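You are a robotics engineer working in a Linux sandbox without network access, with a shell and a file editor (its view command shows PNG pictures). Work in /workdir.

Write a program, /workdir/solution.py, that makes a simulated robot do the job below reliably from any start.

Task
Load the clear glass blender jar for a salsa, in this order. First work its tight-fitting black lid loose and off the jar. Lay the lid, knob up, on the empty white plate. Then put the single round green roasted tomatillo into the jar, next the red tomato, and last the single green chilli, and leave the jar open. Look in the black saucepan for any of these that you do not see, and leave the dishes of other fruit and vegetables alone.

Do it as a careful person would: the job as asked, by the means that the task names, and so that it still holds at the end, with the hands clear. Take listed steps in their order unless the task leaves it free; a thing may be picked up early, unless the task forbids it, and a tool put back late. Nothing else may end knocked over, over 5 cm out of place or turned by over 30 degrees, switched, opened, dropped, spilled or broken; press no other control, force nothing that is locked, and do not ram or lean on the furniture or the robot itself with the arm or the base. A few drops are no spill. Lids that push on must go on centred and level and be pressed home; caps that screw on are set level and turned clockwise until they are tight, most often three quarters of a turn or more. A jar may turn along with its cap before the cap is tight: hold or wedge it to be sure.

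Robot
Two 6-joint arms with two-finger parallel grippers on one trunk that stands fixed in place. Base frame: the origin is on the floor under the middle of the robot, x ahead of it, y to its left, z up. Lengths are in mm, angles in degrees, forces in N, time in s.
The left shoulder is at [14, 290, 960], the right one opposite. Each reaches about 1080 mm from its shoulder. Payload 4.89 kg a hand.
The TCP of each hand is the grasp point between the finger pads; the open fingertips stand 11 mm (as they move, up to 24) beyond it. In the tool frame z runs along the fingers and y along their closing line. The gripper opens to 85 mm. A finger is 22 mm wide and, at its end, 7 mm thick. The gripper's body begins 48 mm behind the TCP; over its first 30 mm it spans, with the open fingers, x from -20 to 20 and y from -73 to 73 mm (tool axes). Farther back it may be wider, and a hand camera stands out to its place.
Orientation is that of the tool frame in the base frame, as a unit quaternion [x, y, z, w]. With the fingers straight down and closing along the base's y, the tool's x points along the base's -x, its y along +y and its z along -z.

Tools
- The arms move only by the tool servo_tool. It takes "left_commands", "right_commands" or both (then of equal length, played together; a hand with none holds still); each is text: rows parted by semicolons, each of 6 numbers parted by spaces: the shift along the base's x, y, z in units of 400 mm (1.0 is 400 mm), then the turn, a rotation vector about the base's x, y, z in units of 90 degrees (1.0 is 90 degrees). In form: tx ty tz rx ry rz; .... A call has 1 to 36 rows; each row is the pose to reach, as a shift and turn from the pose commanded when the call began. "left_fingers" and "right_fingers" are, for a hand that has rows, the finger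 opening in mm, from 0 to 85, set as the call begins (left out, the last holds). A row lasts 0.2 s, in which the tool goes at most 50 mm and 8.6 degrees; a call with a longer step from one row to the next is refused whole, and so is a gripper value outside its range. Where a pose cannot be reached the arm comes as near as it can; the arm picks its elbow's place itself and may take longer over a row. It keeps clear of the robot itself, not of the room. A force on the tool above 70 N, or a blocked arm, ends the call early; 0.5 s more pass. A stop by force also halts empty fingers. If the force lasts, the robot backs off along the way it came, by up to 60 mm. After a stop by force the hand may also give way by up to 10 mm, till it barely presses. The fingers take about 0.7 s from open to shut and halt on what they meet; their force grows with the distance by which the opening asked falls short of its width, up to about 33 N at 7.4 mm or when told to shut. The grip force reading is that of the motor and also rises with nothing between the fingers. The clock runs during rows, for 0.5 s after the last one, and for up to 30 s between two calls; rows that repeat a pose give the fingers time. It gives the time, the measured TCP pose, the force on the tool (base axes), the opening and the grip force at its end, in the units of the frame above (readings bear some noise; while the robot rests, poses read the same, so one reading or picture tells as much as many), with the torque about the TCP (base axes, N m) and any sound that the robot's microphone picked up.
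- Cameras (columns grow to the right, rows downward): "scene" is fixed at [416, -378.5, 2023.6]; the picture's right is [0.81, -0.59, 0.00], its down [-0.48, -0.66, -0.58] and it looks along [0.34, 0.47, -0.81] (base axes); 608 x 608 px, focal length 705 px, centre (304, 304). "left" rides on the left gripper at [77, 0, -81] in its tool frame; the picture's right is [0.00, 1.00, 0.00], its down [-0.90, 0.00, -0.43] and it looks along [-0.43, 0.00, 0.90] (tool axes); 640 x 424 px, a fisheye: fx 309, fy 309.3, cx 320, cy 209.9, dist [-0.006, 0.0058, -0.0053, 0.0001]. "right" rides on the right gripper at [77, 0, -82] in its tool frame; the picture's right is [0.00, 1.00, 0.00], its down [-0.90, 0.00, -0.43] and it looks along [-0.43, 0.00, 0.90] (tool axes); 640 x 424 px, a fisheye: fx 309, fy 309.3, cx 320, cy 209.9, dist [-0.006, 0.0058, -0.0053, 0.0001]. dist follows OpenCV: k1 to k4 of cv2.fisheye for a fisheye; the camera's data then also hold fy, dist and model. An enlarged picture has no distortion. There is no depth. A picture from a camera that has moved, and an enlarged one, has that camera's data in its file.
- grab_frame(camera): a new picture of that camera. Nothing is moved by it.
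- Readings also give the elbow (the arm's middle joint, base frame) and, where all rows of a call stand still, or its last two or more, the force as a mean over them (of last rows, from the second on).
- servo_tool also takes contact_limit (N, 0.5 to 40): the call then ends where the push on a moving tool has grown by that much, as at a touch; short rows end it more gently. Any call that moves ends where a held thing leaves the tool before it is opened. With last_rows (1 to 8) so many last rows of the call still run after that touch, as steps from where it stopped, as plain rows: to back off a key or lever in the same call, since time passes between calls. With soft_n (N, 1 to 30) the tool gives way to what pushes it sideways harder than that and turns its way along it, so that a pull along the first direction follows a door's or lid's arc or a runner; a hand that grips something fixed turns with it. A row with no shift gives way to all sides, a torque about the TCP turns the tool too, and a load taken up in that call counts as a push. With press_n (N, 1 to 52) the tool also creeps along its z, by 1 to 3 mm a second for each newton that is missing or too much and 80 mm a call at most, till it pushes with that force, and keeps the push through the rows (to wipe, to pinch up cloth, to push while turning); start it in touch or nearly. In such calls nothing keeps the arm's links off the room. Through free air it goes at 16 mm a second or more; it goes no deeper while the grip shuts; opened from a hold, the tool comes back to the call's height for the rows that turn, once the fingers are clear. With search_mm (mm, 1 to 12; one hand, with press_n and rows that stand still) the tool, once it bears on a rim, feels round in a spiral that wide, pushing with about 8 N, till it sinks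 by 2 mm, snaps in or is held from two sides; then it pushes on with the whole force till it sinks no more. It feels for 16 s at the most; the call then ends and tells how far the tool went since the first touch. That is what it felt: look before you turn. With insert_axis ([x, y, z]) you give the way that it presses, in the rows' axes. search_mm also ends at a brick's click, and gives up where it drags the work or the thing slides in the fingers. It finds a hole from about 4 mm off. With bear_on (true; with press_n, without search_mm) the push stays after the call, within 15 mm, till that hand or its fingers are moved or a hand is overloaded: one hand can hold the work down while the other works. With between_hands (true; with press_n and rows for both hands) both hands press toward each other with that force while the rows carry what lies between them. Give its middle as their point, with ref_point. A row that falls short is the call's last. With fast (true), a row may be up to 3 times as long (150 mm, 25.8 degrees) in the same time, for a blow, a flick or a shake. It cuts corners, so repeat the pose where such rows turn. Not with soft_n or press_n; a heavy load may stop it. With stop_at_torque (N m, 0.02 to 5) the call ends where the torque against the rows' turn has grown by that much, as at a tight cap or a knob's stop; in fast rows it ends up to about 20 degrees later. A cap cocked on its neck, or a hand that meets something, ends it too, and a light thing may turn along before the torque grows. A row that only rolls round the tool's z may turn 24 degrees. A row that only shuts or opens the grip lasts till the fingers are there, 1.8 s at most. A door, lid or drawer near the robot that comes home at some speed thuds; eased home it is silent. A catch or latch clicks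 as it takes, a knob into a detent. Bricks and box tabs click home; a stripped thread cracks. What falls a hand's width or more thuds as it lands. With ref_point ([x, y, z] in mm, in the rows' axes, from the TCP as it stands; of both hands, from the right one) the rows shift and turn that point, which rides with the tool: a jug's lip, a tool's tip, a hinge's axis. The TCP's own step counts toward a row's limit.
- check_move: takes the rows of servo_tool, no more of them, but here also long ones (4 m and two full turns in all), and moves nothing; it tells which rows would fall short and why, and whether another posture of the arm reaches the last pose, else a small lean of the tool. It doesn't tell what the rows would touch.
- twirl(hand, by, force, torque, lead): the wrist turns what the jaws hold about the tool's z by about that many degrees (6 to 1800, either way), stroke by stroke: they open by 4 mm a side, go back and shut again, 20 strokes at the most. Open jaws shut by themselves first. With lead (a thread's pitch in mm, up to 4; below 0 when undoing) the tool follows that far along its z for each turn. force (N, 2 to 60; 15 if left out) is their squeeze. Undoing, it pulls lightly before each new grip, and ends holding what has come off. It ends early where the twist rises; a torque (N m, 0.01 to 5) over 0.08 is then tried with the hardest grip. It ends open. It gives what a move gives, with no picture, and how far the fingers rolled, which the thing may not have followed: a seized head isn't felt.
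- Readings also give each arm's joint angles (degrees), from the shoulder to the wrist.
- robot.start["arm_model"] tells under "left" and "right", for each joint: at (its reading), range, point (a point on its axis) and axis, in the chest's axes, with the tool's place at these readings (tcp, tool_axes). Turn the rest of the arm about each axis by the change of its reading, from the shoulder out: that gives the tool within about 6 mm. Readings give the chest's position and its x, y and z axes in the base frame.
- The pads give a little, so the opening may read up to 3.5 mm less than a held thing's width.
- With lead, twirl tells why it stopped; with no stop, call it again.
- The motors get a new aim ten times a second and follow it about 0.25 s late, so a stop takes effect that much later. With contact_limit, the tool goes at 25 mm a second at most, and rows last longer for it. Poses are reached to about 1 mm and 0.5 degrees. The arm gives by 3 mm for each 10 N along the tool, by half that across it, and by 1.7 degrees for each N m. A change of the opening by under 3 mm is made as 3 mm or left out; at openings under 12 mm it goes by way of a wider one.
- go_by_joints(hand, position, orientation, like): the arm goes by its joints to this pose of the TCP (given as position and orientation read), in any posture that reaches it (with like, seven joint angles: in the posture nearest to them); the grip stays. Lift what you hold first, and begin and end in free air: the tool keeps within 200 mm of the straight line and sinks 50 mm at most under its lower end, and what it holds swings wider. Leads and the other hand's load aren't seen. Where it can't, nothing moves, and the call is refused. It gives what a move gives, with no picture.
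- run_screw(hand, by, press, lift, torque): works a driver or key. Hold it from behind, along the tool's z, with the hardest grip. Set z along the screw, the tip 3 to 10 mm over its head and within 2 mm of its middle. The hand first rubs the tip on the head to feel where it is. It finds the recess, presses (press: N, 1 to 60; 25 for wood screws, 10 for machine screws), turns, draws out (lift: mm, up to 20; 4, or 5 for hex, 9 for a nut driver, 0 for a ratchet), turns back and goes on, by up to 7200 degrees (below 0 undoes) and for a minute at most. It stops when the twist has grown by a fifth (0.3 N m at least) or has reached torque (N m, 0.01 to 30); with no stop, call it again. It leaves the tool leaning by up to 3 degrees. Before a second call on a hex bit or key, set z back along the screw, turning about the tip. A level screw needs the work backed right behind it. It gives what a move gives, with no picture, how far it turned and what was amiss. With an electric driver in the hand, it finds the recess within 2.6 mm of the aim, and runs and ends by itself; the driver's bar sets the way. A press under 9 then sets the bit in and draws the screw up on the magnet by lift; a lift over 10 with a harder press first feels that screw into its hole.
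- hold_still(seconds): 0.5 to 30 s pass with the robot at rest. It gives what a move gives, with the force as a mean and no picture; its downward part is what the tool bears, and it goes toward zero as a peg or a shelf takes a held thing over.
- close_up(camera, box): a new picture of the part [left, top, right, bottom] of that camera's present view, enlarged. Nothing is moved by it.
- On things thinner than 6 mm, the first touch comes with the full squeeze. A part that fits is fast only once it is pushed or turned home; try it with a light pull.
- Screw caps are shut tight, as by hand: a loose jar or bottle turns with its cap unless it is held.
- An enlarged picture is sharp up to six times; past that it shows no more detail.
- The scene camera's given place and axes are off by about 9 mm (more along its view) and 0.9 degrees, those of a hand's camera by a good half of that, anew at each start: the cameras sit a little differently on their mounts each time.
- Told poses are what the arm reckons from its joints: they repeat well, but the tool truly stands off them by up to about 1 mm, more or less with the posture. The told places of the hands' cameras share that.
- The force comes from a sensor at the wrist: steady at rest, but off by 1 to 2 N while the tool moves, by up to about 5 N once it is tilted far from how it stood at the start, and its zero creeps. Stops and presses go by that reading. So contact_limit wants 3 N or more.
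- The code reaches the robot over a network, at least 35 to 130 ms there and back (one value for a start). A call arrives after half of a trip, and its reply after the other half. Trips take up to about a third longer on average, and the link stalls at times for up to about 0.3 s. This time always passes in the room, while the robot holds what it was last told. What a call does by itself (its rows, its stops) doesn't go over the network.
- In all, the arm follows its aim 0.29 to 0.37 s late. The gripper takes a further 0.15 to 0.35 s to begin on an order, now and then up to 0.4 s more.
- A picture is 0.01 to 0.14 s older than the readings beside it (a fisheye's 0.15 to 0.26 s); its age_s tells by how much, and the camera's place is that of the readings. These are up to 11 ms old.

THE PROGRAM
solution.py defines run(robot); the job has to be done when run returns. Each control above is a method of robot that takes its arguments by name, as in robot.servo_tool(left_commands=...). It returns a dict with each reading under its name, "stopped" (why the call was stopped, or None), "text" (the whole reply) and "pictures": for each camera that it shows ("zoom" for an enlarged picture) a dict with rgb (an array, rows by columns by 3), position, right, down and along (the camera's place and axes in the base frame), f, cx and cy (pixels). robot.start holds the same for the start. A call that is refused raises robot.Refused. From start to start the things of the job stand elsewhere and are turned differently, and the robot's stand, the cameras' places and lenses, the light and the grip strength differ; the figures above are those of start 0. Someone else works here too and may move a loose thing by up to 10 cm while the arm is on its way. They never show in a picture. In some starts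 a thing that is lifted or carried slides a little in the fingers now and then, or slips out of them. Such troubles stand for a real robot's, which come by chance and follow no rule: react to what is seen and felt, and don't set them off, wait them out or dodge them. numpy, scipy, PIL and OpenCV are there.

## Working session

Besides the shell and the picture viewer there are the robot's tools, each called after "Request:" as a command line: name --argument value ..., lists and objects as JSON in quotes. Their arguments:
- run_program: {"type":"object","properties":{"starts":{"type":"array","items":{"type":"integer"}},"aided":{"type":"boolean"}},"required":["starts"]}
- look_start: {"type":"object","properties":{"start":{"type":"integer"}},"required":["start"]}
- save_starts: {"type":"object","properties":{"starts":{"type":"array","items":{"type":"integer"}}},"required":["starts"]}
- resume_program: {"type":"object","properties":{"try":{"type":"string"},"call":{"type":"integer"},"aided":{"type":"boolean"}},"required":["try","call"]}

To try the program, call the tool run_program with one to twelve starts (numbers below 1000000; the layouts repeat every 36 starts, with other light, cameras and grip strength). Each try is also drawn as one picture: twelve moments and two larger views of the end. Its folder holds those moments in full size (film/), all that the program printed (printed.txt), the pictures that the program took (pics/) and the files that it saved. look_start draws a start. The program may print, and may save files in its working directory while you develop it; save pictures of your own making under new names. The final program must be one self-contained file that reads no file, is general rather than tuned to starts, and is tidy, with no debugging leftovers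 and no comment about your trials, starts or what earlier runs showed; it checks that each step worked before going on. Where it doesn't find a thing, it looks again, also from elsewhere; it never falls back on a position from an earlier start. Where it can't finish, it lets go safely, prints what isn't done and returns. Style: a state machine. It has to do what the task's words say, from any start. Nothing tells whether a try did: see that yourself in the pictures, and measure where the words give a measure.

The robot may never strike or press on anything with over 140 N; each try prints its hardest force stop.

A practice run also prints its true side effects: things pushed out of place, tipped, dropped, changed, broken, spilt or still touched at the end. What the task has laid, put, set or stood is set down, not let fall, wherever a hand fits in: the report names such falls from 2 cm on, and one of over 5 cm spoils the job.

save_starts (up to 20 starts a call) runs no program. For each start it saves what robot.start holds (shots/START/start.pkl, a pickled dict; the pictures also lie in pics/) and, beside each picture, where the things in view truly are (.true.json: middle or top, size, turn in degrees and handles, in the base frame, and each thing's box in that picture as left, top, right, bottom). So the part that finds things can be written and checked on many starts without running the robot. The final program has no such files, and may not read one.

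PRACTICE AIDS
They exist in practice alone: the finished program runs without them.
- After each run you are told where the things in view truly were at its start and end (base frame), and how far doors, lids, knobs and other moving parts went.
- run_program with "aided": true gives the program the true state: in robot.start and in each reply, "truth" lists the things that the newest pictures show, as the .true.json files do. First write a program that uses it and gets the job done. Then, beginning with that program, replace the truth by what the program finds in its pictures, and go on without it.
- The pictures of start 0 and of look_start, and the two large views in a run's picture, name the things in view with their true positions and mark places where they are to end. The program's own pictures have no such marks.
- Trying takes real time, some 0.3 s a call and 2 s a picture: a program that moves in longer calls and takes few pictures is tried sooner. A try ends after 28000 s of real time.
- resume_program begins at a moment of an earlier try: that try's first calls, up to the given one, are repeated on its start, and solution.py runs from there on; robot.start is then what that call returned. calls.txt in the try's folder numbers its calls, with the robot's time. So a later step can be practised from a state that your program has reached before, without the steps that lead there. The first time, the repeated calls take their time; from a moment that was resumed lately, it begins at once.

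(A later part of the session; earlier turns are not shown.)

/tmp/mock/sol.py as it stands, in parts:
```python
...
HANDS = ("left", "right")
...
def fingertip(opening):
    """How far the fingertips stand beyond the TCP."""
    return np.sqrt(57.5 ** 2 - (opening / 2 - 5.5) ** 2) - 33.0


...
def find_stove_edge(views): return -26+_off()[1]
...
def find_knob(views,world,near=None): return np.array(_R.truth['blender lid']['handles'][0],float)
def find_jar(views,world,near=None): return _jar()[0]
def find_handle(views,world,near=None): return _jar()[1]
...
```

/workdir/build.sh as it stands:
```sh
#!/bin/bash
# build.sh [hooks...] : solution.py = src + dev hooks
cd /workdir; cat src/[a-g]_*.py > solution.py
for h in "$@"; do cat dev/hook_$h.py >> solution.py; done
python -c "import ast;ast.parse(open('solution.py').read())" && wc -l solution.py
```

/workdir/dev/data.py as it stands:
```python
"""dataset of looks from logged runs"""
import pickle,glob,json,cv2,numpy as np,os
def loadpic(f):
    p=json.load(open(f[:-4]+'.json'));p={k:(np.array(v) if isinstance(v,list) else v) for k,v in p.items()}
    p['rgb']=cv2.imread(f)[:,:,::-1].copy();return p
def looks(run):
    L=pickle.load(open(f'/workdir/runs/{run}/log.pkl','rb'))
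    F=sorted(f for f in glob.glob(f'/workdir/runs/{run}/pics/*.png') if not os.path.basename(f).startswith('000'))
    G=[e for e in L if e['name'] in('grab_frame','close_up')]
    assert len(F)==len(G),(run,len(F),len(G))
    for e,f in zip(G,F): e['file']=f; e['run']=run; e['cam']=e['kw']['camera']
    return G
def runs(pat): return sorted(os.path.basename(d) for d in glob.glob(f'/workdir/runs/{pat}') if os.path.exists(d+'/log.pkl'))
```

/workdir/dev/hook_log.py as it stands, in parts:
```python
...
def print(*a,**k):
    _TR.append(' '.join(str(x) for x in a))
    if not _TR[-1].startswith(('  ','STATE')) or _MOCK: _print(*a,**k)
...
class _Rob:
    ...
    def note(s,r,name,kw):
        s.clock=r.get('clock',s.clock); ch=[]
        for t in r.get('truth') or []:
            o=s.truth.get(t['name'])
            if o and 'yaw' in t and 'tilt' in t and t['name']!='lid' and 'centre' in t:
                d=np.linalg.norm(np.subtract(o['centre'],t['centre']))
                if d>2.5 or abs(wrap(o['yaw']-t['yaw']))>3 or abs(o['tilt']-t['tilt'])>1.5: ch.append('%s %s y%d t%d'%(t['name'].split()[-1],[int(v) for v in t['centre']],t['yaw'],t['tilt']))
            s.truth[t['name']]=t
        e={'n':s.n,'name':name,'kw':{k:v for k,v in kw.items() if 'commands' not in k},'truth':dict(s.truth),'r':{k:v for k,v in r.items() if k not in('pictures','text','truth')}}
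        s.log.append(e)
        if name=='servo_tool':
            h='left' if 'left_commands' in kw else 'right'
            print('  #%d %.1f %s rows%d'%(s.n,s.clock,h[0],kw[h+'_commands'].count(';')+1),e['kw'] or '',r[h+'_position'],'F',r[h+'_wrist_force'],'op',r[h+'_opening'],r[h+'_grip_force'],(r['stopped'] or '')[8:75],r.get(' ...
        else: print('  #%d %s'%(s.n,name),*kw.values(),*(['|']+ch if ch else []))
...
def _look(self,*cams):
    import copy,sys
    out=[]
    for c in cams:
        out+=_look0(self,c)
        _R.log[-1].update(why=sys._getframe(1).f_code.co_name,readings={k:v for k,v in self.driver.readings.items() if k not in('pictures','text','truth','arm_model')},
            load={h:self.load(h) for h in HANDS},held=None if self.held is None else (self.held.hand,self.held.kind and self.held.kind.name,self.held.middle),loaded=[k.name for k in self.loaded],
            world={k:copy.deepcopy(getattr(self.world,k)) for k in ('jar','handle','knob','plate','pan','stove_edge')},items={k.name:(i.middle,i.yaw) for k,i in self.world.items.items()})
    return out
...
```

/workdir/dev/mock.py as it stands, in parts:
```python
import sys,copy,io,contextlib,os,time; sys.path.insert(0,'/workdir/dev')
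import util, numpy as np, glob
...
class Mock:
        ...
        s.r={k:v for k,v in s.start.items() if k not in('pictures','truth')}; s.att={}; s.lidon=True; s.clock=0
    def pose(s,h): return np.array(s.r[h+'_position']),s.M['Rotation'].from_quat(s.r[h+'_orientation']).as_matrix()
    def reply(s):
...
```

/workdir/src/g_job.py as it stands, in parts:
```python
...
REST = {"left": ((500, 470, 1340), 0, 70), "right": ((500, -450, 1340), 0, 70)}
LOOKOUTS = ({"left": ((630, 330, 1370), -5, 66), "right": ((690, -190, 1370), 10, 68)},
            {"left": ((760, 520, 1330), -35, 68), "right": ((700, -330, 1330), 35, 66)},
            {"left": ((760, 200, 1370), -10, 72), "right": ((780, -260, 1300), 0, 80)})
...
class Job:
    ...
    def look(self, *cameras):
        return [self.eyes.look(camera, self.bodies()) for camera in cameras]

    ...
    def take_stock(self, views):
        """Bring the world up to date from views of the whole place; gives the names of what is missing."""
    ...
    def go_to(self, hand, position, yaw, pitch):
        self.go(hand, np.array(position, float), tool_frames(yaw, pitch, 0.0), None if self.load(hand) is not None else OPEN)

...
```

View /workdir/view/a.png

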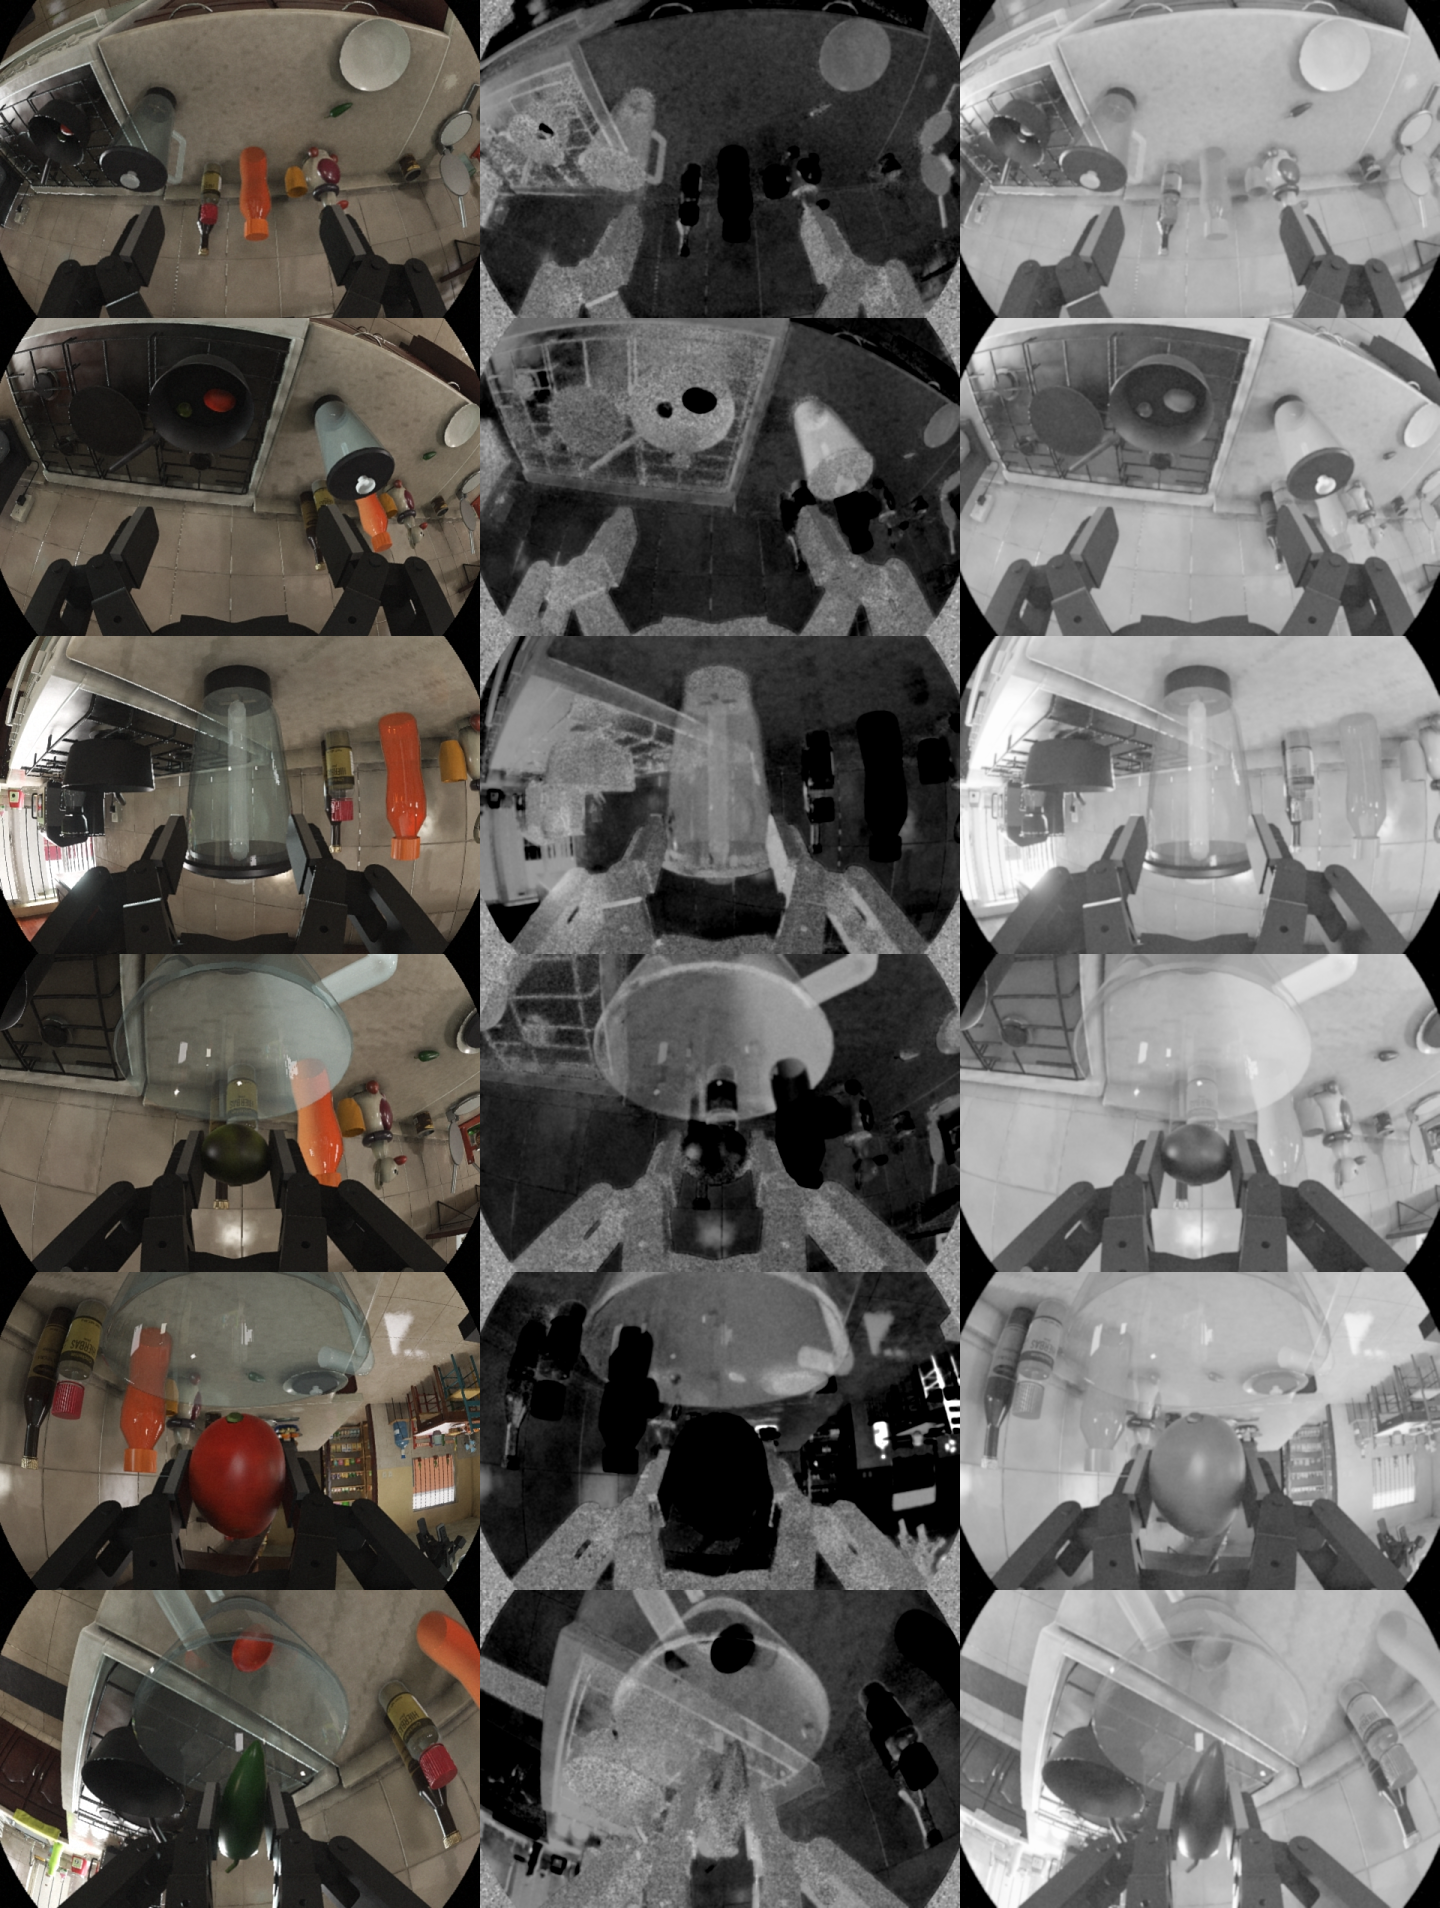

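```bash
cd /workdir && python - <<'E'
import re
s=open('src/g_job.py').read()
s=s.replace('LOOKOUTS = ({"left": ((630, 330, 1370), -5, 66), "right": ((690, -190, 1370), 10, 68)},','LOOKOUTS = ({"left": ((605, 330, 1370), -5, 66), "right": ((670, -190, 1370), 10, 68)},')
open('src/g_job.py','w').write(s)
E
cat > dev/hook_collect.py <<'E'


def _collect(self):
    self.take_stock(self.look())if False else None
    w=self.world; w.stove_edge=find_stove_edge([]); w.jar=find_jar([],w); w.handle=find_handle([],w); w.knob=find_knob([],w)
    for lookout in LOOKOUTS:
        for hand in HANDS: self.go_to(hand,*lookout[hand])
        self.look('left','right')
Job.run=_collect
E
./build.sh log truth collect
```

```text
1456 solution.py
```

Request:
run_program --starts '[108,109,110,111,115,118,119,123,126,127,135,137]' --aided true

```text
start 108: the program ran to its end; ended at 10 s after 8 calls; force stops 0; side effects: none; picture: runs/017_start108/film.png
truly, at the start (base frame, mm): blender jar middle [1045.0, 94.0, 1017.0], turned -12.0 degrees; blender lid middle [1022.0, 99.0, 1150.0], turned -12.0 degrees; enamel plate middle [849.0, 638.0, 911.0], turned 47.0 degrees; roasted tomatillo middle [939.0, -284.0, 964.0], turned -93.0 degrees; plum tomato middle [901.0, -205.0, 972.0], turned -95.0 degrees; jalapeno chilli middle [935.0, 270.0, 911.0], turned -8.0 degrees
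truly, at the end (base frame, mm): blender jar middle [1045.0, 94.0, 1017.0], turned -12.0 degrees; blender lid middle [1022.0, 99.0, 1150.0], turned -12.0 degrees; enamel plate middle [849.0, 638.0, 911.0], turned 47.0 degrees; roasted tomatillo middle [939.0, -284.0, 964.0], turned -93.0 degrees; plum tomato middle [901.0, -205.0, 972.0], turned -95.0 degrees; jalapeno chilli middle [935.0, 270.0, 911.0], turned -8.0 degrees; saucepan middle [953.0, -308.0, 1005.0], turned -52.0 degrees
Traceback (most recent call last):
  File "solution.py", line 1409, in run
    _R.job=Job(_R); _R.job.run()
                    ~~~~~~~~~~^^
  File "solution.py", line 1454, in _collect
    for hand in HANDS: self.go_to(hand,*lookout[hand])
                       ~~~~~~~~~~^^^^^^^^^^^^^^^^^^^^^
  File "solution.py", line 977, in go_to
    self.go(hand, np.array(position, float), tool_frames(yaw, pitch, 0.0), None if self.load(hand) is not None else OPEN)
    ~~~~~~~^^^^^^^^^^^^^^^^^^^^^^^^^^^^^^^^^^^^^^^^^^^^^^^^^^^^^^^^^^^^^^^^^^^^^^^^^^^^^^^^^^^^^^^^^^^^^^^^^^^^^^^^^^^^^^
  File "solution.py", line 967, in go
    way = next((way for way in ways if way), None)
  File "solution.py", line 967, in <genexpr>
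    way = next((way for way in ways if way), None)
                               ^^^^
  File "solution.py", line 966, in <genexpr>
    ways = (find_way(space, start, goal, margin, least_x) for margin in (WAY_MARGIN, WAY_MARGIN / 2))
            ~~~~~~~~^^^^^^^^^^^^^^^^^^^^^^^^^^^^^^^^^^^^^
  File "solution.py", line 598, in find_way
    if edge_is_free(*ends):
       ~~~~~~~~~~~~^^^^^^^
  File "solution.py", line 594, in edge_is_free
    count = int(np.abs(b - a) @ (1, 1, 0.7, 0.4, 0.35, 0.15) / 1.3) + 3
            ~~~^^^^^^^^^^^^^^^^^^^^^^^^^^^^^^^^^^^^^^^^^^^^^^^^^^^^
ValueError: cannot convert float NaN to integer

END clock 10 calls 8 cpu 0 troubles 0

start 109: the program ran to its end; ended at 11 s after 8 calls; force stops 0; side effects: none; picture: runs/017_start109/film.png
truly, at the start (base frame, mm): blender jar middle [710.0, 115.0, 1017.0], turned -87.0 degrees; blender lid middle [709.0, 139.0, 1150.0], turned -87.0 degrees; enamel plate middle [845.0, 348.0, 911.0], turned 84.0 degrees; roasted tomatillo middle [889.0, -285.0, 964.0], turned -93.0 degrees; plum tomato middle [851.0, -205.0, 972.0], turned -95.0 degrees; jalapeno chilli middle [870.0, 38.0, 911.0], turned 110.0 degrees
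truly, at the end (base frame, mm): blender jar middle [710.0, 115.0, 1017.0], turned -87.0 degrees; blender lid middle [709.0, 139.0, 1150.0], turned -87.0 degrees; enamel plate middle [845.0, 348.0, 911.0], turned 84.0 degrees; roasted tomatillo middle [889.0, -285.0, 964.0], turned -93.0 degrees; plum tomato middle [851.0, -205.0, 972.0], turned -95.0 degrees; jalapeno chilli middle [870.0, 38.0, 911.0], turned 110.0 degrees; saucepan middle [903.0, -308.0, 1005.0], turned -52.0 degrees; lid middle [1066.0, 245.0, 1168.0], turned 180.0 degrees
Traceback (most recent call last):
  File "solution.py", line 1409, in run
    _R.job=Job(_R); _R.job.run()
                    ~~~~~~~~~~^^
  File "solution.py", line 1454, in _collect
    for hand in HANDS: self.go_to(hand,*lookout[hand])
                       ~~~~~~~~~~^^^^^^^^^^^^^^^^^^^^^
  File "solution.py", line 977, in go_to
    self.go(hand, np.array(position, float), tool_frames(yaw, pitch, 0.0), None if self.load(hand) is not None else OPEN)
    ~~~~~~~^^^^^^^^^^^^^^^^^^^^^^^^^^^^^^^^^^^^^^^^^^^^^^^^^^^^^^^^^^^^^^^^^^^^^^^^^^^^^^^^^^^^^^^^^^^^^^^^^^^^^^^^^^^^^^
  File "solution.py", line 967, in go
    way = next((way for way in ways if way), None)
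  File "solution.py", line 967, in <genexpr>
    way = next((way for way in ways if way), None)
                               ^^^^
  File "solution.py", line 966, in <genexpr>
    ways = (find_way(space, start, goal, margin, least_x) for margin in (WAY_MARGIN, WAY_MARGIN / 2))
            ~~~~~~~~^^^^^^^^^^^^^^^^^^^^^^^^^^^^^^^^^^^^^
  File "solution.py", line 598, in find_way
    if edge_is_free(*ends):
       ~~~~~~~~~~~~^^^^^^^
  File "solution.py", line 594, in edge_is_free
    count = int(np.abs(b - a) @ (1, 1, 0.7, 0.4, 0.35, 0.15) / 1.3) + 3
            ~~~^^^^^^^^^^^^^^^^^^^^^^^^^^^^^^^^^^^^^^^^^^^^^^^^^^^^
ValueError: cannot convert float NaN to integer

END clock 10 calls 8 cpu 0 troubles 0

start 110: the program ran to its end; ended at 10 s after 8 calls; force stops 0; side effects: none; picture: runs/017_start110/film.png
truly, at the start (base frame, mm): blender jar middle [746.0, 113.0, 1017.0], turned -38.0 degrees; blender lid middle [727.0, 128.0, 1150.0], turned -38.0 degrees; enamel plate middle [809.0, 379.0, 911.0], turned -92.0 degrees; roasted tomatillo middle [889.0, -334.0, 964.0], turned -93.0 degrees; plum tomato middle [851.0, -255.0, 972.0], turned -95.0 degrees; jalapeno chilli middle [969.0, 308.0, 911.0], turned -22.0 degrees
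truly, at the end (base frame, mm): blender jar middle [746.0, 113.0, 1017.0], turned -38.0 degrees; blender lid middle [727.0, 128.0, 1150.0], turned -38.0 degrees; enamel plate middle [809.0, 379.0, 911.0], turned -92.0 degrees; roasted tomatillo middle [889.0, -334.0, 964.0], turned -93.0 degrees; plum tomato middle [851.0, -255.0, 972.0], turned -95.0 degrees; jalapeno chilli middle [969.0, 308.0, 911.0], turned -22.0 degrees; saucepan middle [903.0, -358.0, 1005.0], turned -52.0 degrees
Traceback (most recent call last):
  File "solution.py", line 1409, in run
    _R.job=Job(_R); _R.job.run()
                    ~~~~~~~~~~^^
  File "solution.py", line 1454, in _collect
    for hand in HANDS: self.go_to(hand,*lookout[hand])
                       ~~~~~~~~~~^^^^^^^^^^^^^^^^^^^^^
  File "solution.py", line 977, in go_to
    self.go(hand, np.array(position, float), tool_frames(yaw, pitch, 0.0), None if self.load(hand) is not None else OPEN)
    ~~~~~~~^^^^^^^^^^^^^^^^^^^^^^^^^^^^^^^^^^^^^^^^^^^^^^^^^^^^^^^^^^^^^^^^^^^^^^^^^^^^^^^^^^^^^^^^^^^^^^^^^^^^^^^^^^^^^^
  File "solution.py", line 967, in go
    way = next((way for way in ways if way), None)
  File "solution.py", line 967, in <genexpr>
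    way = next((way for way in ways if way), None)
                               ^^^^
  File "solution.py", line 966, in <genexpr>
    ways = (find_way(space, start, goal, margin, least_x) for margin in (WAY_MARGIN, WAY_MARGIN / 2))
            ~~~~~~~~^^^^^^^^^^^^^^^^^^^^^^^^^^^^^^^^^^^^^
  File "solution.py", line 598, in find_way
    if edge_is_free(*ends):
       ~~~~~~~~~~~~^^^^^^^
  File "solution.py", line 594, in edge_is_free
    count = int(np.abs(b - a) @ (1, 1, 0.7, 0.4, 0.35, 0.15) / 1.3) + 3
            ~~~^^^^^^^^^^^^^^^^^^^^^^^^^^^^^^^^^^^^^^^^^^^^^^^^^^^^
ValueError: cannot convert float NaN to integer

END clock 10 calls 8 cpu 0 troubles 0

start 111: the program ran to its end; ended at 10 s after 8 calls; force stops 0; side effects: none; picture: runs/017_start111/film.png
truly, at the start (base frame, mm): blender jar middle [914.0, 178.0, 1017.0], turned -93.0 degrees; blender lid middle [915.0, 202.0, 1150.0], turned -93.0 degrees; enamel plate middle [868.0, 440.0, 911.0], turned 152.0 degrees; roasted tomatillo middle [939.0, -284.0, 964.0], turned -93.0 degrees; plum tomato middle [901.0, -205.0, 972.0], turned -95.0 degrees; jalapeno chilli middle [1088.0, 173.0, 911.0], turned -29.0 degrees
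truly, at the end (base frame, mm): blender jar middle [914.0, 178.0, 1017.0], turned -93.0 degrees; blender lid middle [915.0, 202.0, 1150.0], turned -93.0 degrees; enamel plate middle [868.0, 440.0, 911.0], turned 152.0 degrees; roasted tomatillo middle [939.0, -284.0, 964.0], turned -93.0 degrees; plum tomato middle [901.0, -205.0, 972.0], turned -95.0 degrees; jalapeno chilli middle [1088.0, 173.0, 911.0], turned -29.0 degrees; saucepan middle [953.0, -308.0, 1005.0], turned -52.0 degrees
Traceback (most recent call last):
  File "solution.py", line 1409, in run
    _R.job=Job(_R); _R.job.run()
                    ~~~~~~~~~~^^
  File "solution.py", line 1454, in _collect
    for hand in HANDS: self.go_to(hand,*lookout[hand])
                       ~~~~~~~~~~^^^^^^^^^^^^^^^^^^^^^
  File "solution.py", line 977, in go_to
    self.go(hand, np.array(position, float), tool_frames(yaw, pitch, 0.0), None if self.load(hand) is not None else OPEN)
    ~~~~~~~^^^^^^^^^^^^^^^^^^^^^^^^^^^^^^^^^^^^^^^^^^^^^^^^^^^^^^^^^^^^^^^^^^^^^^^^^^^^^^^^^^^^^^^^^^^^^^^^^^^^^^^^^^^^^^
  File "solution.py", line 967, in go
    way = next((way for way in ways if way), None)
  File "solution.py", line 967, in <genexpr>
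    way = next((way for way in ways if way), None)
                               ^^^^
  File "solution.py", line 966, in <genexpr>
    ways = (find_way(space, start, goal, margin, least_x) for margin in (WAY_MARGIN, WAY_MARGIN / 2))
            ~~~~~~~~^^^^^^^^^^^^^^^^^^^^^^^^^^^^^^^^^^^^^
  File "solution.py", line 598, in find_way
    if edge_is_free(*ends):
       ~~~~~~~~~~~~^^^^^^^
  File "solution.py", line 594, in edge_is_free
    count = int(np.abs(b - a) @ (1, 1, 0.7, 0.4, 0.35, 0.15) / 1.3) + 3
            ~~~^^^^^^^^^^^^^^^^^^^^^^^^^^^^^^^^^^^^^^^^^^^^^^^^^^^^
ValueError: cannot convert float NaN to integer

END clock 10 calls 8 cpu 0 troubles 0

start 115: the program ran to its end; ended at 10 s after 8 calls; force stops 0; side effects: none; picture: runs/017_start115/film.png
truly, at the start (base frame, mm): blender jar middle [686.0, 28.0, 1017.0], turned -137.0 degrees; blender lid middle [704.0, 45.0, 1150.0], turned -137.0 degrees; enamel plate middle [791.0, 421.0, 911.0], turned 136.0 degrees; roasted tomatillo middle [839.0, -335.0, 964.0], turned -93.0 degrees; plum tomato middle [801.0, -255.0, 972.0], turned -95.0 degrees; jalapeno chilli middle [951.0, 220.0, 911.0], turned -8.0 degrees
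truly, at the end (base frame, mm): blender jar middle [686.0, 28.0, 1017.0], turned -137.0 degrees; blender lid middle [704.0, 45.0, 1150.0], turned -137.0 degrees; enamel plate middle [791.0, 421.0, 911.0], turned 136.0 degrees; roasted tomatillo middle [839.0, -335.0, 964.0], turned -93.0 degrees; plum tomato middle [801.0, -255.0, 972.0], turned -95.0 degrees; jalapeno chilli middle [951.0, 220.0, 911.0], turned -8.0 degrees; saucepan middle [853.0, -358.0, 1005.0], turned -52.0 degrees; lid middle [1060.0, 341.0, 1168.0], turned 180.0 degrees
Traceback (most recent call last):
  File "solution.py", line 1409, in run
    _R.job=Job(_R); _R.job.run()
                    ~~~~~~~~~~^^
  File "solution.py", line 1454, in _collect
    for hand in HANDS: self.go_to(hand,*lookout[hand])
                       ~~~~~~~~~~^^^^^^^^^^^^^^^^^^^^^
  File "solution.py", line 977, in go_to
    self.go(hand, np.array(position, float), tool_frames(yaw, pitch, 0.0), None if self.load(hand) is not None else OPEN)
    ~~~~~~~^^^^^^^^^^^^^^^^^^^^^^^^^^^^^^^^^^^^^^^^^^^^^^^^^^^^^^^^^^^^^^^^^^^^^^^^^^^^^^^^^^^^^^^^^^^^^^^^^^^^^^^^^^^^^^
  File "solution.py", line 967, in go
    way = next((way for way in ways if way), None)
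  File "solution.py", line 967, in <genexpr>
    way = next((way for way in ways if way), None)
                               ^^^^
  File "solution.py", line 966, in <genexpr>
    ways = (find_way(space, start, goal, margin, least_x) for margin in (WAY_MARGIN, WAY_MARGIN / 2))
            ~~~~~~~~^^^^^^^^^^^^^^^^^^^^^^^^^^^^^^^^^^^^^
  File "solution.py", line 598, in find_way
    if edge_is_free(*ends):
       ~~~~~~~~~~~~^^^^^^^
  File "solution.py", line 594, in edge_is_free
    count = int(np.abs(b - a) @ (1, 1, 0.7, 0.4, 0.35, 0.15) / 1.3) + 3
            ~~~^^^^^^^^^^^^^^^^^^^^^^^^^^^^^^^^^^^^^^^^^^^^^^^^^^^^
ValueError: cannot convert float NaN to integer

END clock 10 calls 8 cpu 0 troubles 0

start 118: the program ran to its end; ended at 10 s after 8 calls; force stops 0; side effects: none; picture: runs/017_start118/film.png
truly, at the start (base frame, mm): blender jar middle [753.0, 122.0, 1017.0], turned 176.0 degrees; blender lid middle [777.0, 120.0, 1150.0], turned 176.0 degrees; enamel plate middle [865.0, 536.0, 911.0], turned -66.0 degrees; roasted tomatillo middle [889.0, -285.0, 964.0], turned -93.0 degrees; plum tomato middle [851.0, -205.0, 972.0], turned -95.0 degrees; jalapeno chilli middle [1015.0, 31.0, 911.0], turned -102.0 degrees
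truly, at the end (base frame, mm): blender jar middle [753.0, 122.0, 1017.0], turned 176.0 degrees; blender lid middle [777.0, 120.0, 1150.0], turned 176.0 degrees; enamel plate middle [865.0, 536.0, 911.0], turned -66.0 degrees; roasted tomatillo middle [889.0, -285.0, 964.0], turned -93.0 degrees; plum tomato middle [851.0, -205.0, 972.0], turned -95.0 degrees; jalapeno chilli middle [1015.0, 31.0, 911.0], turned -102.0 degrees; saucepan middle [903.0, -308.0, 1005.0], turned -52.0 degrees
Traceback (most recent call last):
  File "solution.py", line 1409, in run
    _R.job=Job(_R); _R.job.run()
                    ~~~~~~~~~~^^
  File "solution.py", line 1454, in _collect
    for hand in HANDS: self.go_to(hand,*lookout[hand])
                       ~~~~~~~~~~^^^^^^^^^^^^^^^^^^^^^
  File "solution.py", line 977, in go_to
    self.go(hand, np.array(position, float), tool_frames(yaw, pitch, 0.0), None if self.load(hand) is not None else OPEN)
    ~~~~~~~^^^^^^^^^^^^^^^^^^^^^^^^^^^^^^^^^^^^^^^^^^^^^^^^^^^^^^^^^^^^^^^^^^^^^^^^^^^^^^^^^^^^^^^^^^^^^^^^^^^^^^^^^^^^^^
  File "solution.py", line 967, in go
    way = next((way for way in ways if way), None)
  File "solution.py", line 967, in <genexpr>
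    way = next((way for way in ways if way), None)
                               ^^^^
  File "solution.py", line 966, in <genexpr>
    ways = (find_way(space, start, goal, margin, least_x) for margin in (WAY_MARGIN, WAY_MARGIN / 2))
            ~~~~~~~~^^^^^^^^^^^^^^^^^^^^^^^^^^^^^^^^^^^^^
  File "solution.py", line 598, in find_way
    if edge_is_free(*ends):
       ~~~~~~~~~~~~^^^^^^^
  File "solution.py", line 594, in edge_is_free
    count = int(np.abs(b - a) @ (1, 1, 0.7, 0.4, 0.35, 0.15) / 1.3) + 3
            ~~~^^^^^^^^^^^^^^^^^^^^^^^^^^^^^^^^^^^^^^^^^^^^^^^^^^^^
ValueError: cannot convert float NaN to integer

END clock 10 calls 8 cpu 0 troubles 0

start 119: the program ran to its end; ended at 10 s after 8 calls; force stops 0; side effects: none; picture: runs/017_start119/film.png
truly, at the start (base frame, mm): blender jar middle [834.0, 164.0, 1017.0], turned -126.0 degrees; blender lid middle [848.0, 183.0, 1150.0], turned -126.0 degrees; enamel plate middle [786.0, 616.0, 911.0], turned 158.0 degrees; roasted tomatillo middle [889.0, -284.0, 964.0], turned -93.0 degrees; plum tomato middle [851.0, -205.0, 972.0], turned -95.0 degrees; jalapeno chilli middle [1041.0, 200.0, 911.0], turned -166.0 degrees
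truly, at the end (base frame, mm): blender jar middle [834.0, 164.0, 1017.0], turned -126.0 degrees; blender lid middle [848.0, 183.0, 1150.0], turned -126.0 degrees; enamel plate middle [786.0, 616.0, 911.0], turned 158.0 degrees; roasted tomatillo middle [889.0, -284.0, 964.0], turned -93.0 degrees; plum tomato middle [851.0, -205.0, 972.0], turned -95.0 degrees; jalapeno chilli middle [1041.0, 200.0, 911.0], turned -166.0 degrees; saucepan middle [903.0, -308.0, 1005.0], turned -52.0 degrees
Traceback (most recent call last):
  File "solution.py", line 1409, in run
    _R.job=Job(_R); _R.job.run()
                    ~~~~~~~~~~^^
  File "solution.py", line 1454, in _collect
    for hand in HANDS: self.go_to(hand,*lookout[hand])
                       ~~~~~~~~~~^^^^^^^^^^^^^^^^^^^^^
  File "solution.py", line 977, in go_to
    self.go(hand, np.array(position, float), tool_frames(yaw, pitch, 0.0), None if self.load(hand) is not None else OPEN)
    ~~~~~~~^^^^^^^^^^^^^^^^^^^^^^^^^^^^^^^^^^^^^^^^^^^^^^^^^^^^^^^^^^^^^^^^^^^^^^^^^^^^^^^^^^^^^^^^^^^^^^^^^^^^^^^^^^^^^^
  File "solution.py", line 967, in go
    way = next((way for way in ways if way), None)
  File "solution.py", line 967, in <genexpr>
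    way = next((way for way in ways if way), None)
                               ^^^^
  File "solution.py", line 966, in <genexpr>
    ways = (find_way(space, start, goal, margin, least_x) for margin in (WAY_MARGIN, WAY_MARGIN / 2))
            ~~~~~~~~^^^^^^^^^^^^^^^^^^^^^^^^^^^^^^^^^^^^^
  File "solution.py", line 598, in find_way
    if edge_is_free(*ends):
       ~~~~~~~~~~~~^^^^^^^
  File "solution.py", line 594, in edge_is_free
    count = int(np.abs(b - a) @ (1, 1, 0.7, 0.4, 0.35, 0.15) / 1.3) + 3
            ~~~^^^^^^^^^^^^^^^^^^^^^^^^^^^^^^^^^^^^^^^^^^^^^^^^^^^^
ValueError: cannot convert float NaN to integer

END clock 10 calls 8 cpu 0 troubles 0

start 123: the program ran to its end; ended at 10 s after 8 calls; force stops 0; side effects: none; picture: runs/017_start123/film.png
truly, at the start (base frame, mm): blender jar middle [774.0, 42.0, 1017.0], turned 96.0 degrees; blender lid middle [777.0, 18.0, 1150.0], turned 96.0 degrees; enamel plate middle [879.0, 575.0, 911.0], turned 75.0 degrees; roasted tomatillo middle [889.0, -335.0, 964.0], turned -93.0 degrees; plum tomato middle [851.0, -255.0, 972.0], turned -95.0 degrees; jalapeno chilli middle [841.0, 337.0, 911.0], turned -110.0 degrees
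truly, at the end (base frame, mm): blender jar middle [774.0, 42.0, 1017.0], turned 96.0 degrees; blender lid middle [777.0, 18.0, 1150.0], turned 96.0 degrees; enamel plate middle [879.0, 575.0, 911.0], turned 75.0 degrees; roasted tomatillo middle [889.0, -335.0, 964.0], turned -93.0 degrees; plum tomato middle [851.0, -255.0, 972.0], turned -95.0 degrees; jalapeno chilli middle [841.0, 337.0, 911.0], turned -110.0 degrees; saucepan middle [903.0, -358.0, 1005.0], turned -52.0 degrees; lid middle [1110.0, 289.0, 1168.0], turned 180.0 degrees
Traceback (most recent call last):
  File "solution.py", line 1409, in run
    _R.job=Job(_R); _R.job.run()
                    ~~~~~~~~~~^^
  File "solution.py", line 1454, in _collect
    for hand in HANDS: self.go_to(hand,*lookout[hand])
                       ~~~~~~~~~~^^^^^^^^^^^^^^^^^^^^^
  File "solution.py", line 977, in go_to
    self.go(hand, np.array(position, float), tool_frames(yaw, pitch, 0.0), None if self.load(hand) is not None else OPEN)
    ~~~~~~~^^^^^^^^^^^^^^^^^^^^^^^^^^^^^^^^^^^^^^^^^^^^^^^^^^^^^^^^^^^^^^^^^^^^^^^^^^^^^^^^^^^^^^^^^^^^^^^^^^^^^^^^^^^^^^
  File "solution.py", line 967, in go
    way = next((way for way in ways if way), None)
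  File "solution.py", line 967, in <genexpr>
    way = next((way for way in ways if way), None)
                               ^^^^
  File "solution.py", line 966, in <genexpr>
    ways = (find_way(space, start, goal, margin, least_x) for margin in (WAY_MARGIN, WAY_MARGIN / 2))
            ~~~~~~~~^^^^^^^^^^^^^^^^^^^^^^^^^^^^^^^^^^^^^
  File "solution.py", line 598, in find_way
    if edge_is_free(*ends):
       ~~~~~~~~~~~~^^^^^^^
  File "solution.py", line 594, in edge_is_free
    count = int(np.abs(b - a) @ (1, 1, 0.7, 0.4, 0.35, 0.15) / 1.3) + 3
            ~~~^^^^^^^^^^^^^^^^^^^^^^^^^^^^^^^^^^^^^^^^^^^^^^^^^^^^
ValueError: cannot convert float NaN to integer

END clock 10 calls 8 cpu 0 troubles 0

start 126: the program ran to its end; ended at 10 s after 8 calls; force stops 0; side effects: none; picture: runs/017_start126/film.png
truly, at the start (base frame, mm): blender jar middle [779.0, 37.0, 1017.0], turned -178.0 degrees; blender lid middle [803.0, 38.0, 1150.0], turned -178.0 degrees; enamel plate middle [699.0, 382.0, 911.0], turned -121.0 degrees; roasted tomatillo middle [839.0, -335.0, 964.0], turned -93.0 degrees; plum tomato middle [801.0, -255.0, 972.0], turned -95.0 degrees; jalapeno chilli middle [989.0, 169.0, 911.0], turned 178.0 degrees
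truly, at the end (base frame, mm): blender jar middle [779.0, 37.0, 1017.0], turned -178.0 degrees; blender lid middle [803.0, 38.0, 1150.0], turned -178.0 degrees; enamel plate middle [699.0, 382.0, 911.0], turned -121.0 degrees; roasted tomatillo middle [839.0, -335.0, 964.0], turned -93.0 degrees; plum tomato middle [801.0, -255.0, 972.0], turned -95.0 degrees; jalapeno chilli middle [989.0, 169.0, 911.0], turned 178.0 degrees; saucepan middle [853.0, -358.0, 1005.0], turned -52.0 degrees; lid middle [1060.0, 342.0, 1168.0], turned 180.0 degrees
Traceback (most recent call last):
  File "solution.py", line 1409, in run
    _R.job=Job(_R); _R.job.run()
                    ~~~~~~~~~~^^
  File "solution.py", line 1454, in _collect
    for hand in HANDS: self.go_to(hand,*lookout[hand])
                       ~~~~~~~~~~^^^^^^^^^^^^^^^^^^^^^
  File "solution.py", line 977, in go_to
    self.go(hand, np.array(position, float), tool_frames(yaw, pitch, 0.0), None if self.load(hand) is not None else OPEN)
    ~~~~~~~^^^^^^^^^^^^^^^^^^^^^^^^^^^^^^^^^^^^^^^^^^^^^^^^^^^^^^^^^^^^^^^^^^^^^^^^^^^^^^^^^^^^^^^^^^^^^^^^^^^^^^^^^^^^^^
  File "solution.py", line 967, in go
    way = next((way for way in ways if way), None)
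  File "solution.py", line 967, in <genexpr>
    way = next((way for way in ways if way), None)
                               ^^^^
  File "solution.py", line 966, in <genexpr>
    ways = (find_way(space, start, goal, margin, least_x) for margin in (WAY_MARGIN, WAY_MARGIN / 2))
            ~~~~~~~~^^^^^^^^^^^^^^^^^^^^^^^^^^^^^^^^^^^^^
  File "solution.py", line 598, in find_way
    if edge_is_free(*ends):
       ~~~~~~~~~~~~^^^^^^^
  File "solution.py", line 594, in edge_is_free
    count = int(np.abs(b - a) @ (1, 1, 0.7, 0.4, 0.35, 0.15) / 1.3) + 3
            ~~~^^^^^^^^^^^^^^^^^^^^^^^^^^^^^^^^^^^^^^^^^^^^^^^^^^^^
ValueError: cannot convert float NaN to integer

END clock 10 calls 8 cpu 0 troubles 0

start 127: the program ran to its end; ended at 10 s after 8 calls; force stops 0; side effects: none; picture: runs/017_start127/film.png
truly, at the start (base frame, mm): blender jar middle [732.0, 26.0, 1017.0], turned 72.0 degrees; blender lid middle [725.0, 3.0, 1150.0], turned 72.0 degrees; enamel plate middle [776.0, 580.0, 911.0], turned -173.0 degrees; roasted tomatillo middle [839.0, -334.0, 964.0], turned -93.0 degrees; plum tomato middle [801.0, -255.0, 972.0], turned -95.0 degrees; jalapeno chilli middle [894.0, 94.0, 911.0], turned 166.0 degrees
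truly, at the end (base frame, mm): blender jar middle [732.0, 26.0, 1017.0], turned 72.0 degrees; blender lid middle [725.0, 3.0, 1150.0], turned 72.0 degrees; enamel plate middle [776.0, 580.0, 911.0], turned -173.0 degrees; roasted tomatillo middle [839.0, -334.0, 964.0], turned -93.0 degrees; plum tomato middle [801.0, -255.0, 972.0], turned -95.0 degrees; jalapeno chilli middle [894.0, 94.0, 911.0], turned 166.0 degrees; saucepan middle [853.0, -358.0, 1005.0], turned -52.0 degrees; lid middle [1060.0, 272.0, 1168.0], turned 180.0 degrees
Traceback (most recent call last):
  File "solution.py", line 1409, in run
    _R.job=Job(_R); _R.job.run()
                    ~~~~~~~~~~^^
  File "solution.py", line 1454, in _collect
    for hand in HANDS: self.go_to(hand,*lookout[hand])
                       ~~~~~~~~~~^^^^^^^^^^^^^^^^^^^^^
  File "solution.py", line 977, in go_to
    self.go(hand, np.array(position, float), tool_frames(yaw, pitch, 0.0), None if self.load(hand) is not None else OPEN)
    ~~~~~~~^^^^^^^^^^^^^^^^^^^^^^^^^^^^^^^^^^^^^^^^^^^^^^^^^^^^^^^^^^^^^^^^^^^^^^^^^^^^^^^^^^^^^^^^^^^^^^^^^^^^^^^^^^^^^^
  File "solution.py", line 967, in go
    way = next((way for way in ways if way), None)
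  File "solution.py", line 967, in <genexpr>
    way = next((way for way in ways if way), None)
                               ^^^^
  File "solution.py", line 966, in <genexpr>
    ways = (find_way(space, start, goal, margin, least_x) for margin in (WAY_MARGIN, WAY_MARGIN / 2))
            ~~~~~~~~^^^^^^^^^^^^^^^^^^^^^^^^^^^^^^^^^^^^^
  File "solution.py", line 598, in find_way
    if edge_is_free(*ends):
       ~~~~~~~~~~~~^^^^^^^
  File "solution.py", line 594, in edge_is_free
    count = int(np.abs(b - a) @ (1, 1, 0.7, 0.4, 0.35, 0.15) / 1.3) + 3
            ~~~^^^^^^^^^^^^^^^^^^^^^^^^^^^^^^^^^^^^^^^^^^^^^^^^^^^^
ValueError: cannot convert float NaN to integer

END clock 10 calls 8 cpu 0 troubles 0

start 135: the program ran to its end; ended at 11 s after 8 calls; force stops 0; side effects: none; picture: runs/017_start135/film.png
truly, at the start (base frame, mm): blender jar middle [792.0, 121.0, 1017.0], turned 103.0 degrees; blender lid middle [797.0, 98.0, 1150.0], turned 103.0 degrees; enamel plate middle [768.0, 465.0, 911.0], turned 164.0 degrees; roasted tomatillo middle [889.0, -485.0, 964.0], turned -93.0 degrees; plum tomato middle [850.0, -405.0, 972.0], turned -95.0 degrees; jalapeno chilli middle [964.0, 8.0, 911.0], turned 140.0 degrees
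truly, at the end (base frame, mm): blender jar middle [792.0, 121.0, 1017.0], turned 103.0 degrees; blender lid middle [797.0, 98.0, 1150.0], turned 103.0 degrees; enamel plate middle [768.0, 465.0, 911.0], turned 164.0 degrees; roasted tomatillo middle [889.0, -485.0, 964.0], turned -93.0 degrees; plum tomato middle [850.0, -405.0, 972.0], turned -95.0 degrees; jalapeno chilli middle [964.0, 8.0, 911.0], turned 140.0 degrees; saucepan middle [903.0, -508.0, 1005.0], turned -52.0 degrees
Traceback (most recent call last):
  File "solution.py", line 1409, in run
    _R.job=Job(_R); _R.job.run()
                    ~~~~~~~~~~^^
  File "solution.py", line 1454, in _collect
    for hand in HANDS: self.go_to(hand,*lookout[hand])
                       ~~~~~~~~~~^^^^^^^^^^^^^^^^^^^^^
  File "solution.py", line 977, in go_to
    self.go(hand, np.array(position, float), tool_frames(yaw, pitch, 0.0), None if self.load(hand) is not None else OPEN)
    ~~~~~~~^^^^^^^^^^^^^^^^^^^^^^^^^^^^^^^^^^^^^^^^^^^^^^^^^^^^^^^^^^^^^^^^^^^^^^^^^^^^^^^^^^^^^^^^^^^^^^^^^^^^^^^^^^^^^^
  File "solution.py", line 967, in go
    way = next((way for way in ways if way), None)
  File "solution.py", line 967, in <genexpr>
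    way = next((way for way in ways if way), None)
                               ^^^^
  File "solution.py", line 966, in <genexpr>
    ways = (find_way(space, start, goal, margin, least_x) for margin in (WAY_MARGIN, WAY_MARGIN / 2))
            ~~~~~~~~^^^^^^^^^^^^^^^^^^^^^^^^^^^^^^^^^^^^^
  File "solution.py", line 598, in find_way
    if edge_is_free(*ends):
       ~~~~~~~~~~~~^^^^^^^
  File "solution.py", line 594, in edge_is_free
    count = int(np.abs(b - a) @ (1, 1, 0.7, 0.4, 0.35, 0.15) / 1.3) + 3
            ~~~^^^^^^^^^^^^^^^^^^^^^^^^^^^^^^^^^^^^^^^^^^^^^^^^^^^^
ValueError: cannot convert float NaN to integer

END clock 10 calls 8 cpu 0 troubles 0

start 137: the program ran to its end; ended at 10 s after 8 calls; force stops 0; side effects: none; picture: runs/017_start137/film.png
truly, at the start (base frame, mm): blender jar middle [780.0, -39.0, 1017.0], turned 133.0 degrees; blender lid middle [797.0, -56.0, 1150.0], turned 133.0 degrees; enamel plate middle [802.0, 386.0, 911.0], turned 56.0 degrees; roasted tomatillo middle [889.0, -385.0, 964.0], turned -93.0 degrees; plum tomato middle [851.0, -305.0, 972.0], turned -95.0 degrees; jalapeno chilli middle [995.0, -4.0, 911.0], turned 138.0 degrees
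truly, at the end (base frame, mm): blender jar middle [780.0, -39.0, 1017.0], turned 133.0 degrees; blender lid middle [797.0, -56.0, 1150.0], turned 133.0 degrees; enamel plate middle [802.0, 386.0, 911.0], turned 56.0 degrees; roasted tomatillo middle [889.0, -385.0, 964.0], turned -93.0 degrees; plum tomato middle [851.0, -305.0, 972.0], turned -95.0 degrees; jalapeno chilli middle [995.0, -4.0, 911.0], turned 138.0 degrees; saucepan middle [903.0, -408.0, 1005.0], turned -52.0 degrees
Traceback (most recent call last):
  File "solution.py", line 1409, in run
    _R.job=Job(_R); _R.job.run()
                    ~~~~~~~~~~^^
  File "solution.py", line 1454, in _collect
    for hand in HANDS: self.go_to(hand,*lookout[hand])
                       ~~~~~~~~~~^^^^^^^^^^^^^^^^^^^^^
  File "solution.py", line 977, in go_to
    self.go(hand, np.array(position, float), tool_frames(yaw, pitch, 0.0), None if self.load(hand) is not None else OPEN)
    ~~~~~~~^^^^^^^^^^^^^^^^^^^^^^^^^^^^^^^^^^^^^^^^^^^^^^^^^^^^^^^^^^^^^^^^^^^^^^^^^^^^^^^^^^^^^^^^^^^^^^^^^^^^^^^^^^^^^^
  File "solution.py", line 967, in go
    way = next((way for way in ways if way), None)
  File "solution.py", line 967, in <genexpr>
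    way = next((way for way in ways if way), None)
                               ^^^^
  File "solution.py", line 966, in <genexpr>
    ways = (find_way(space, start, goal, margin, least_x) for margin in (WAY_MARGIN, WAY_MARGIN / 2))
            ~~~~~~~~^^^^^^^^^^^^^^^^^^^^^^^^^^^^^^^^^^^^^
  File "solution.py", line 598, in find_way
    if edge_is_free(*ends):
       ~~~~~~~~~~~~^^^^^^^
  File "solution.py", line 594, in edge_is_free
    count = int(np.abs(b - a) @ (1, 1, 0.7, 0.4, 0.35, 0.15) / 1.3) + 3
            ~~~^^^^^^^^^^^^^^^^^^^^^^^^^^^^^^^^^^^^^^^^^^^^^^^^^^^^
ValueError: cannot convert float NaN to integer

END clock 10 calls 8 cpu 0 troubles 0
```

```bash
cd /workdir && cat > src/e_see.py <<'E'
# ---------------------------------------------------------------- seeing

class View:
    """A picture from a hand's camera, and the tool's pose when it was taken."""

    def __init__(self, picture, position, frame, opening):
        self.rgb = picture["rgb"].astype(np.float32)
        self.focal = np.array([picture["f"], picture["fy"]])
        self.centre = np.array([picture["cx"], picture["cy"]])
        self.dist = np.r_[picture["dist"][::-1], 1.0]
        self.axes = np.array([picture["right"], picture["down"], picture["along"]], float)
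        self.told_place = self.place = np.array(picture["position"], float)
        self.position, self.frame, self.opening = position, frame, opening

    def project(self, points):
        local = (points - self.place) @ self.axes.T
        aside = np.maximum(np.hypot(local[..., 0], local[..., 1]), 1e-6)
        angle = np.arctan2(aside, local[..., 2])
        angle *= np.polyval(self.dist, np.minimum(angle, 1.3) ** 2)
        return self.centre + self.focal * local[..., :2] * (angle / aside)[..., None]
E
cat > dev/vis.py <<'E'
import sys,glob,pickle; sys.path.insert(0,'/workdir/dev')
import data
exec(compile(''.join(open(f).read() for f in sorted(glob.glob('/workdir/src/[a-e]_*.py'))),'/tmp/vis_src.py','exec'))
open('/tmp/vis_src.py','w').write(''.join(open(f).read() for f in sorted(glob.glob('/workdir/src/[a-e]_*.py'))))
def pose_of(e):
    r=e['readings'];h=e['cam']
    return np.array(r[h+'_position'],float),Rotation.from_quat(r[h+'_orientation']).as_matrix(),r[h+'_opening']
def hand_looks(run): return [e for e in data.looks(run) if e['cam']!='scene']
def gam(im,g=0.55): return (255*(im/255.)**g).astype(np.uint8)
def canvas(v,sc=1): return cv2.resize(gam(v.rgb)[...,::-1].copy(),None,fx=sc,fy=sc,interpolation=cv2.INTER_CUBIC)
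def dots(im,v,P,sc=1,col=(0,255,0),r=0):
    for u in (v.project(np.asarray(P,float).reshape(-1,3))+0.5)*sc-0.5:
        if np.isfinite(u).all() and abs(u).max()<1e4: cv2.circle(im,(int(round(u[0])),int(round(u[1]))),r,col,-1)
def sheet(ims,cols,out='/workdir/view/a.png',sc=1):
    H=max(i.shape[0] for i in ims);W=max(i.shape[1] for i in ims);rows=(len(ims)+cols-1)//cols
    C=np.zeros((rows*H,cols*W,3),np.uint8)
    for k,im in enumerate(ims): C[k//cols*H:k//cols*H+im.shape[0],k%cols*W:k%cols*W+im.shape[1]]=im
    cv2.imwrite(out,C if sc==1 else cv2.resize(C,None,fx=sc,fy=sc,interpolation=cv2.INTER_AREA))
def label(im,t): cv2.putText(im,str(t),(4,14),0,0.45,(0,255,255),1); return im
E
python - <<'E'
exec(open('/workdir/dev/vis.py').read())
ims=[]
for run,k in (('017_start108',1),('017_start109',0),('016_start13',0)):
    e=hand_looks(run)[k]; v=View(data.loadpic(e['file']),*pose_of(e)); sc=4
    print((v.place-v.position)@v.frame, v.axes@v.frame, v.focal,v.centre,v.dist)
    im=canvas(v,sc); t=fingertip(85); s=np.linspace(0,1,25)[:,None]
    for sy in(-1,1):
        C=lambda x,y,z: v.position+v.frame@np.array([x,sy*y,z])
        for a,b in (((11,42.5,t),(11,42.5,t-37)),((11,49.5,t),(11,49.5,t-37)),((11,42.5,t),(11,49.5,t)),((11,42.5,t),(-11,42.5,t)),((-11,42.5,t),(-11,42.5,t-37)),((11,42.5,t-37),(-11,42.5,t-37))):
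            dots(im,v,C(*a)+s*(C(*b)-C(*a)),sc,r=1)
    ims+= [im[240*sc:390*sc,100*sc:250*sc],im[240*sc:390*sc,390*sc:540*sc]]
sheet([ims[i] for i in (0,2,4,1,3,5)],3)
E
```

```text
[ 77.42603373   0.39281933 -81.88623201] [[-1.85064004e-04  9.99958511e-01  1.13746410e-04]
 [-9.03458979e-01 -7.56586971e-05 -4.28604104e-01]
 [-4.28596890e-01 -1.38620125e-04  9.03470418e-01]] [309.  309.3] [320.  209.9] [ 1.0e-04 -5.3e-03  5.8e-03 -6.0e-03  1.0e+00]
[ 76.93930596  -0.58158229 -81.61179425] [[-3.15122387e-04  9.99974922e-01  1.80987316e-03]
 [-9.03066984e-01  4.36303172e-04 -4.29322270e-01]
 [-4.29313948e-01 -1.79003099e-03  9.03145979e-01]] [309.  309.3] [320.  209.9] [ 1.0e-04 -5.3e-03  5.8e-03 -6.0e-03  1.0e+00]
[ 76.93076045   0.48950097 -81.83293032] [[-3.73897552e-04  9.99968341e-01  3.71015073e-04]
 [-9.02447922e-01 -2.07188582e-04 -4.30820896e-01]
 [-4.30855325e-01 -4.43989031e-04  9.02494932e-01]] [309.  309.3] [320.  209.9] [ 1.0e-04 -5.3e-03  5.8e-03 -6.0e-03  1.0e+00]
```

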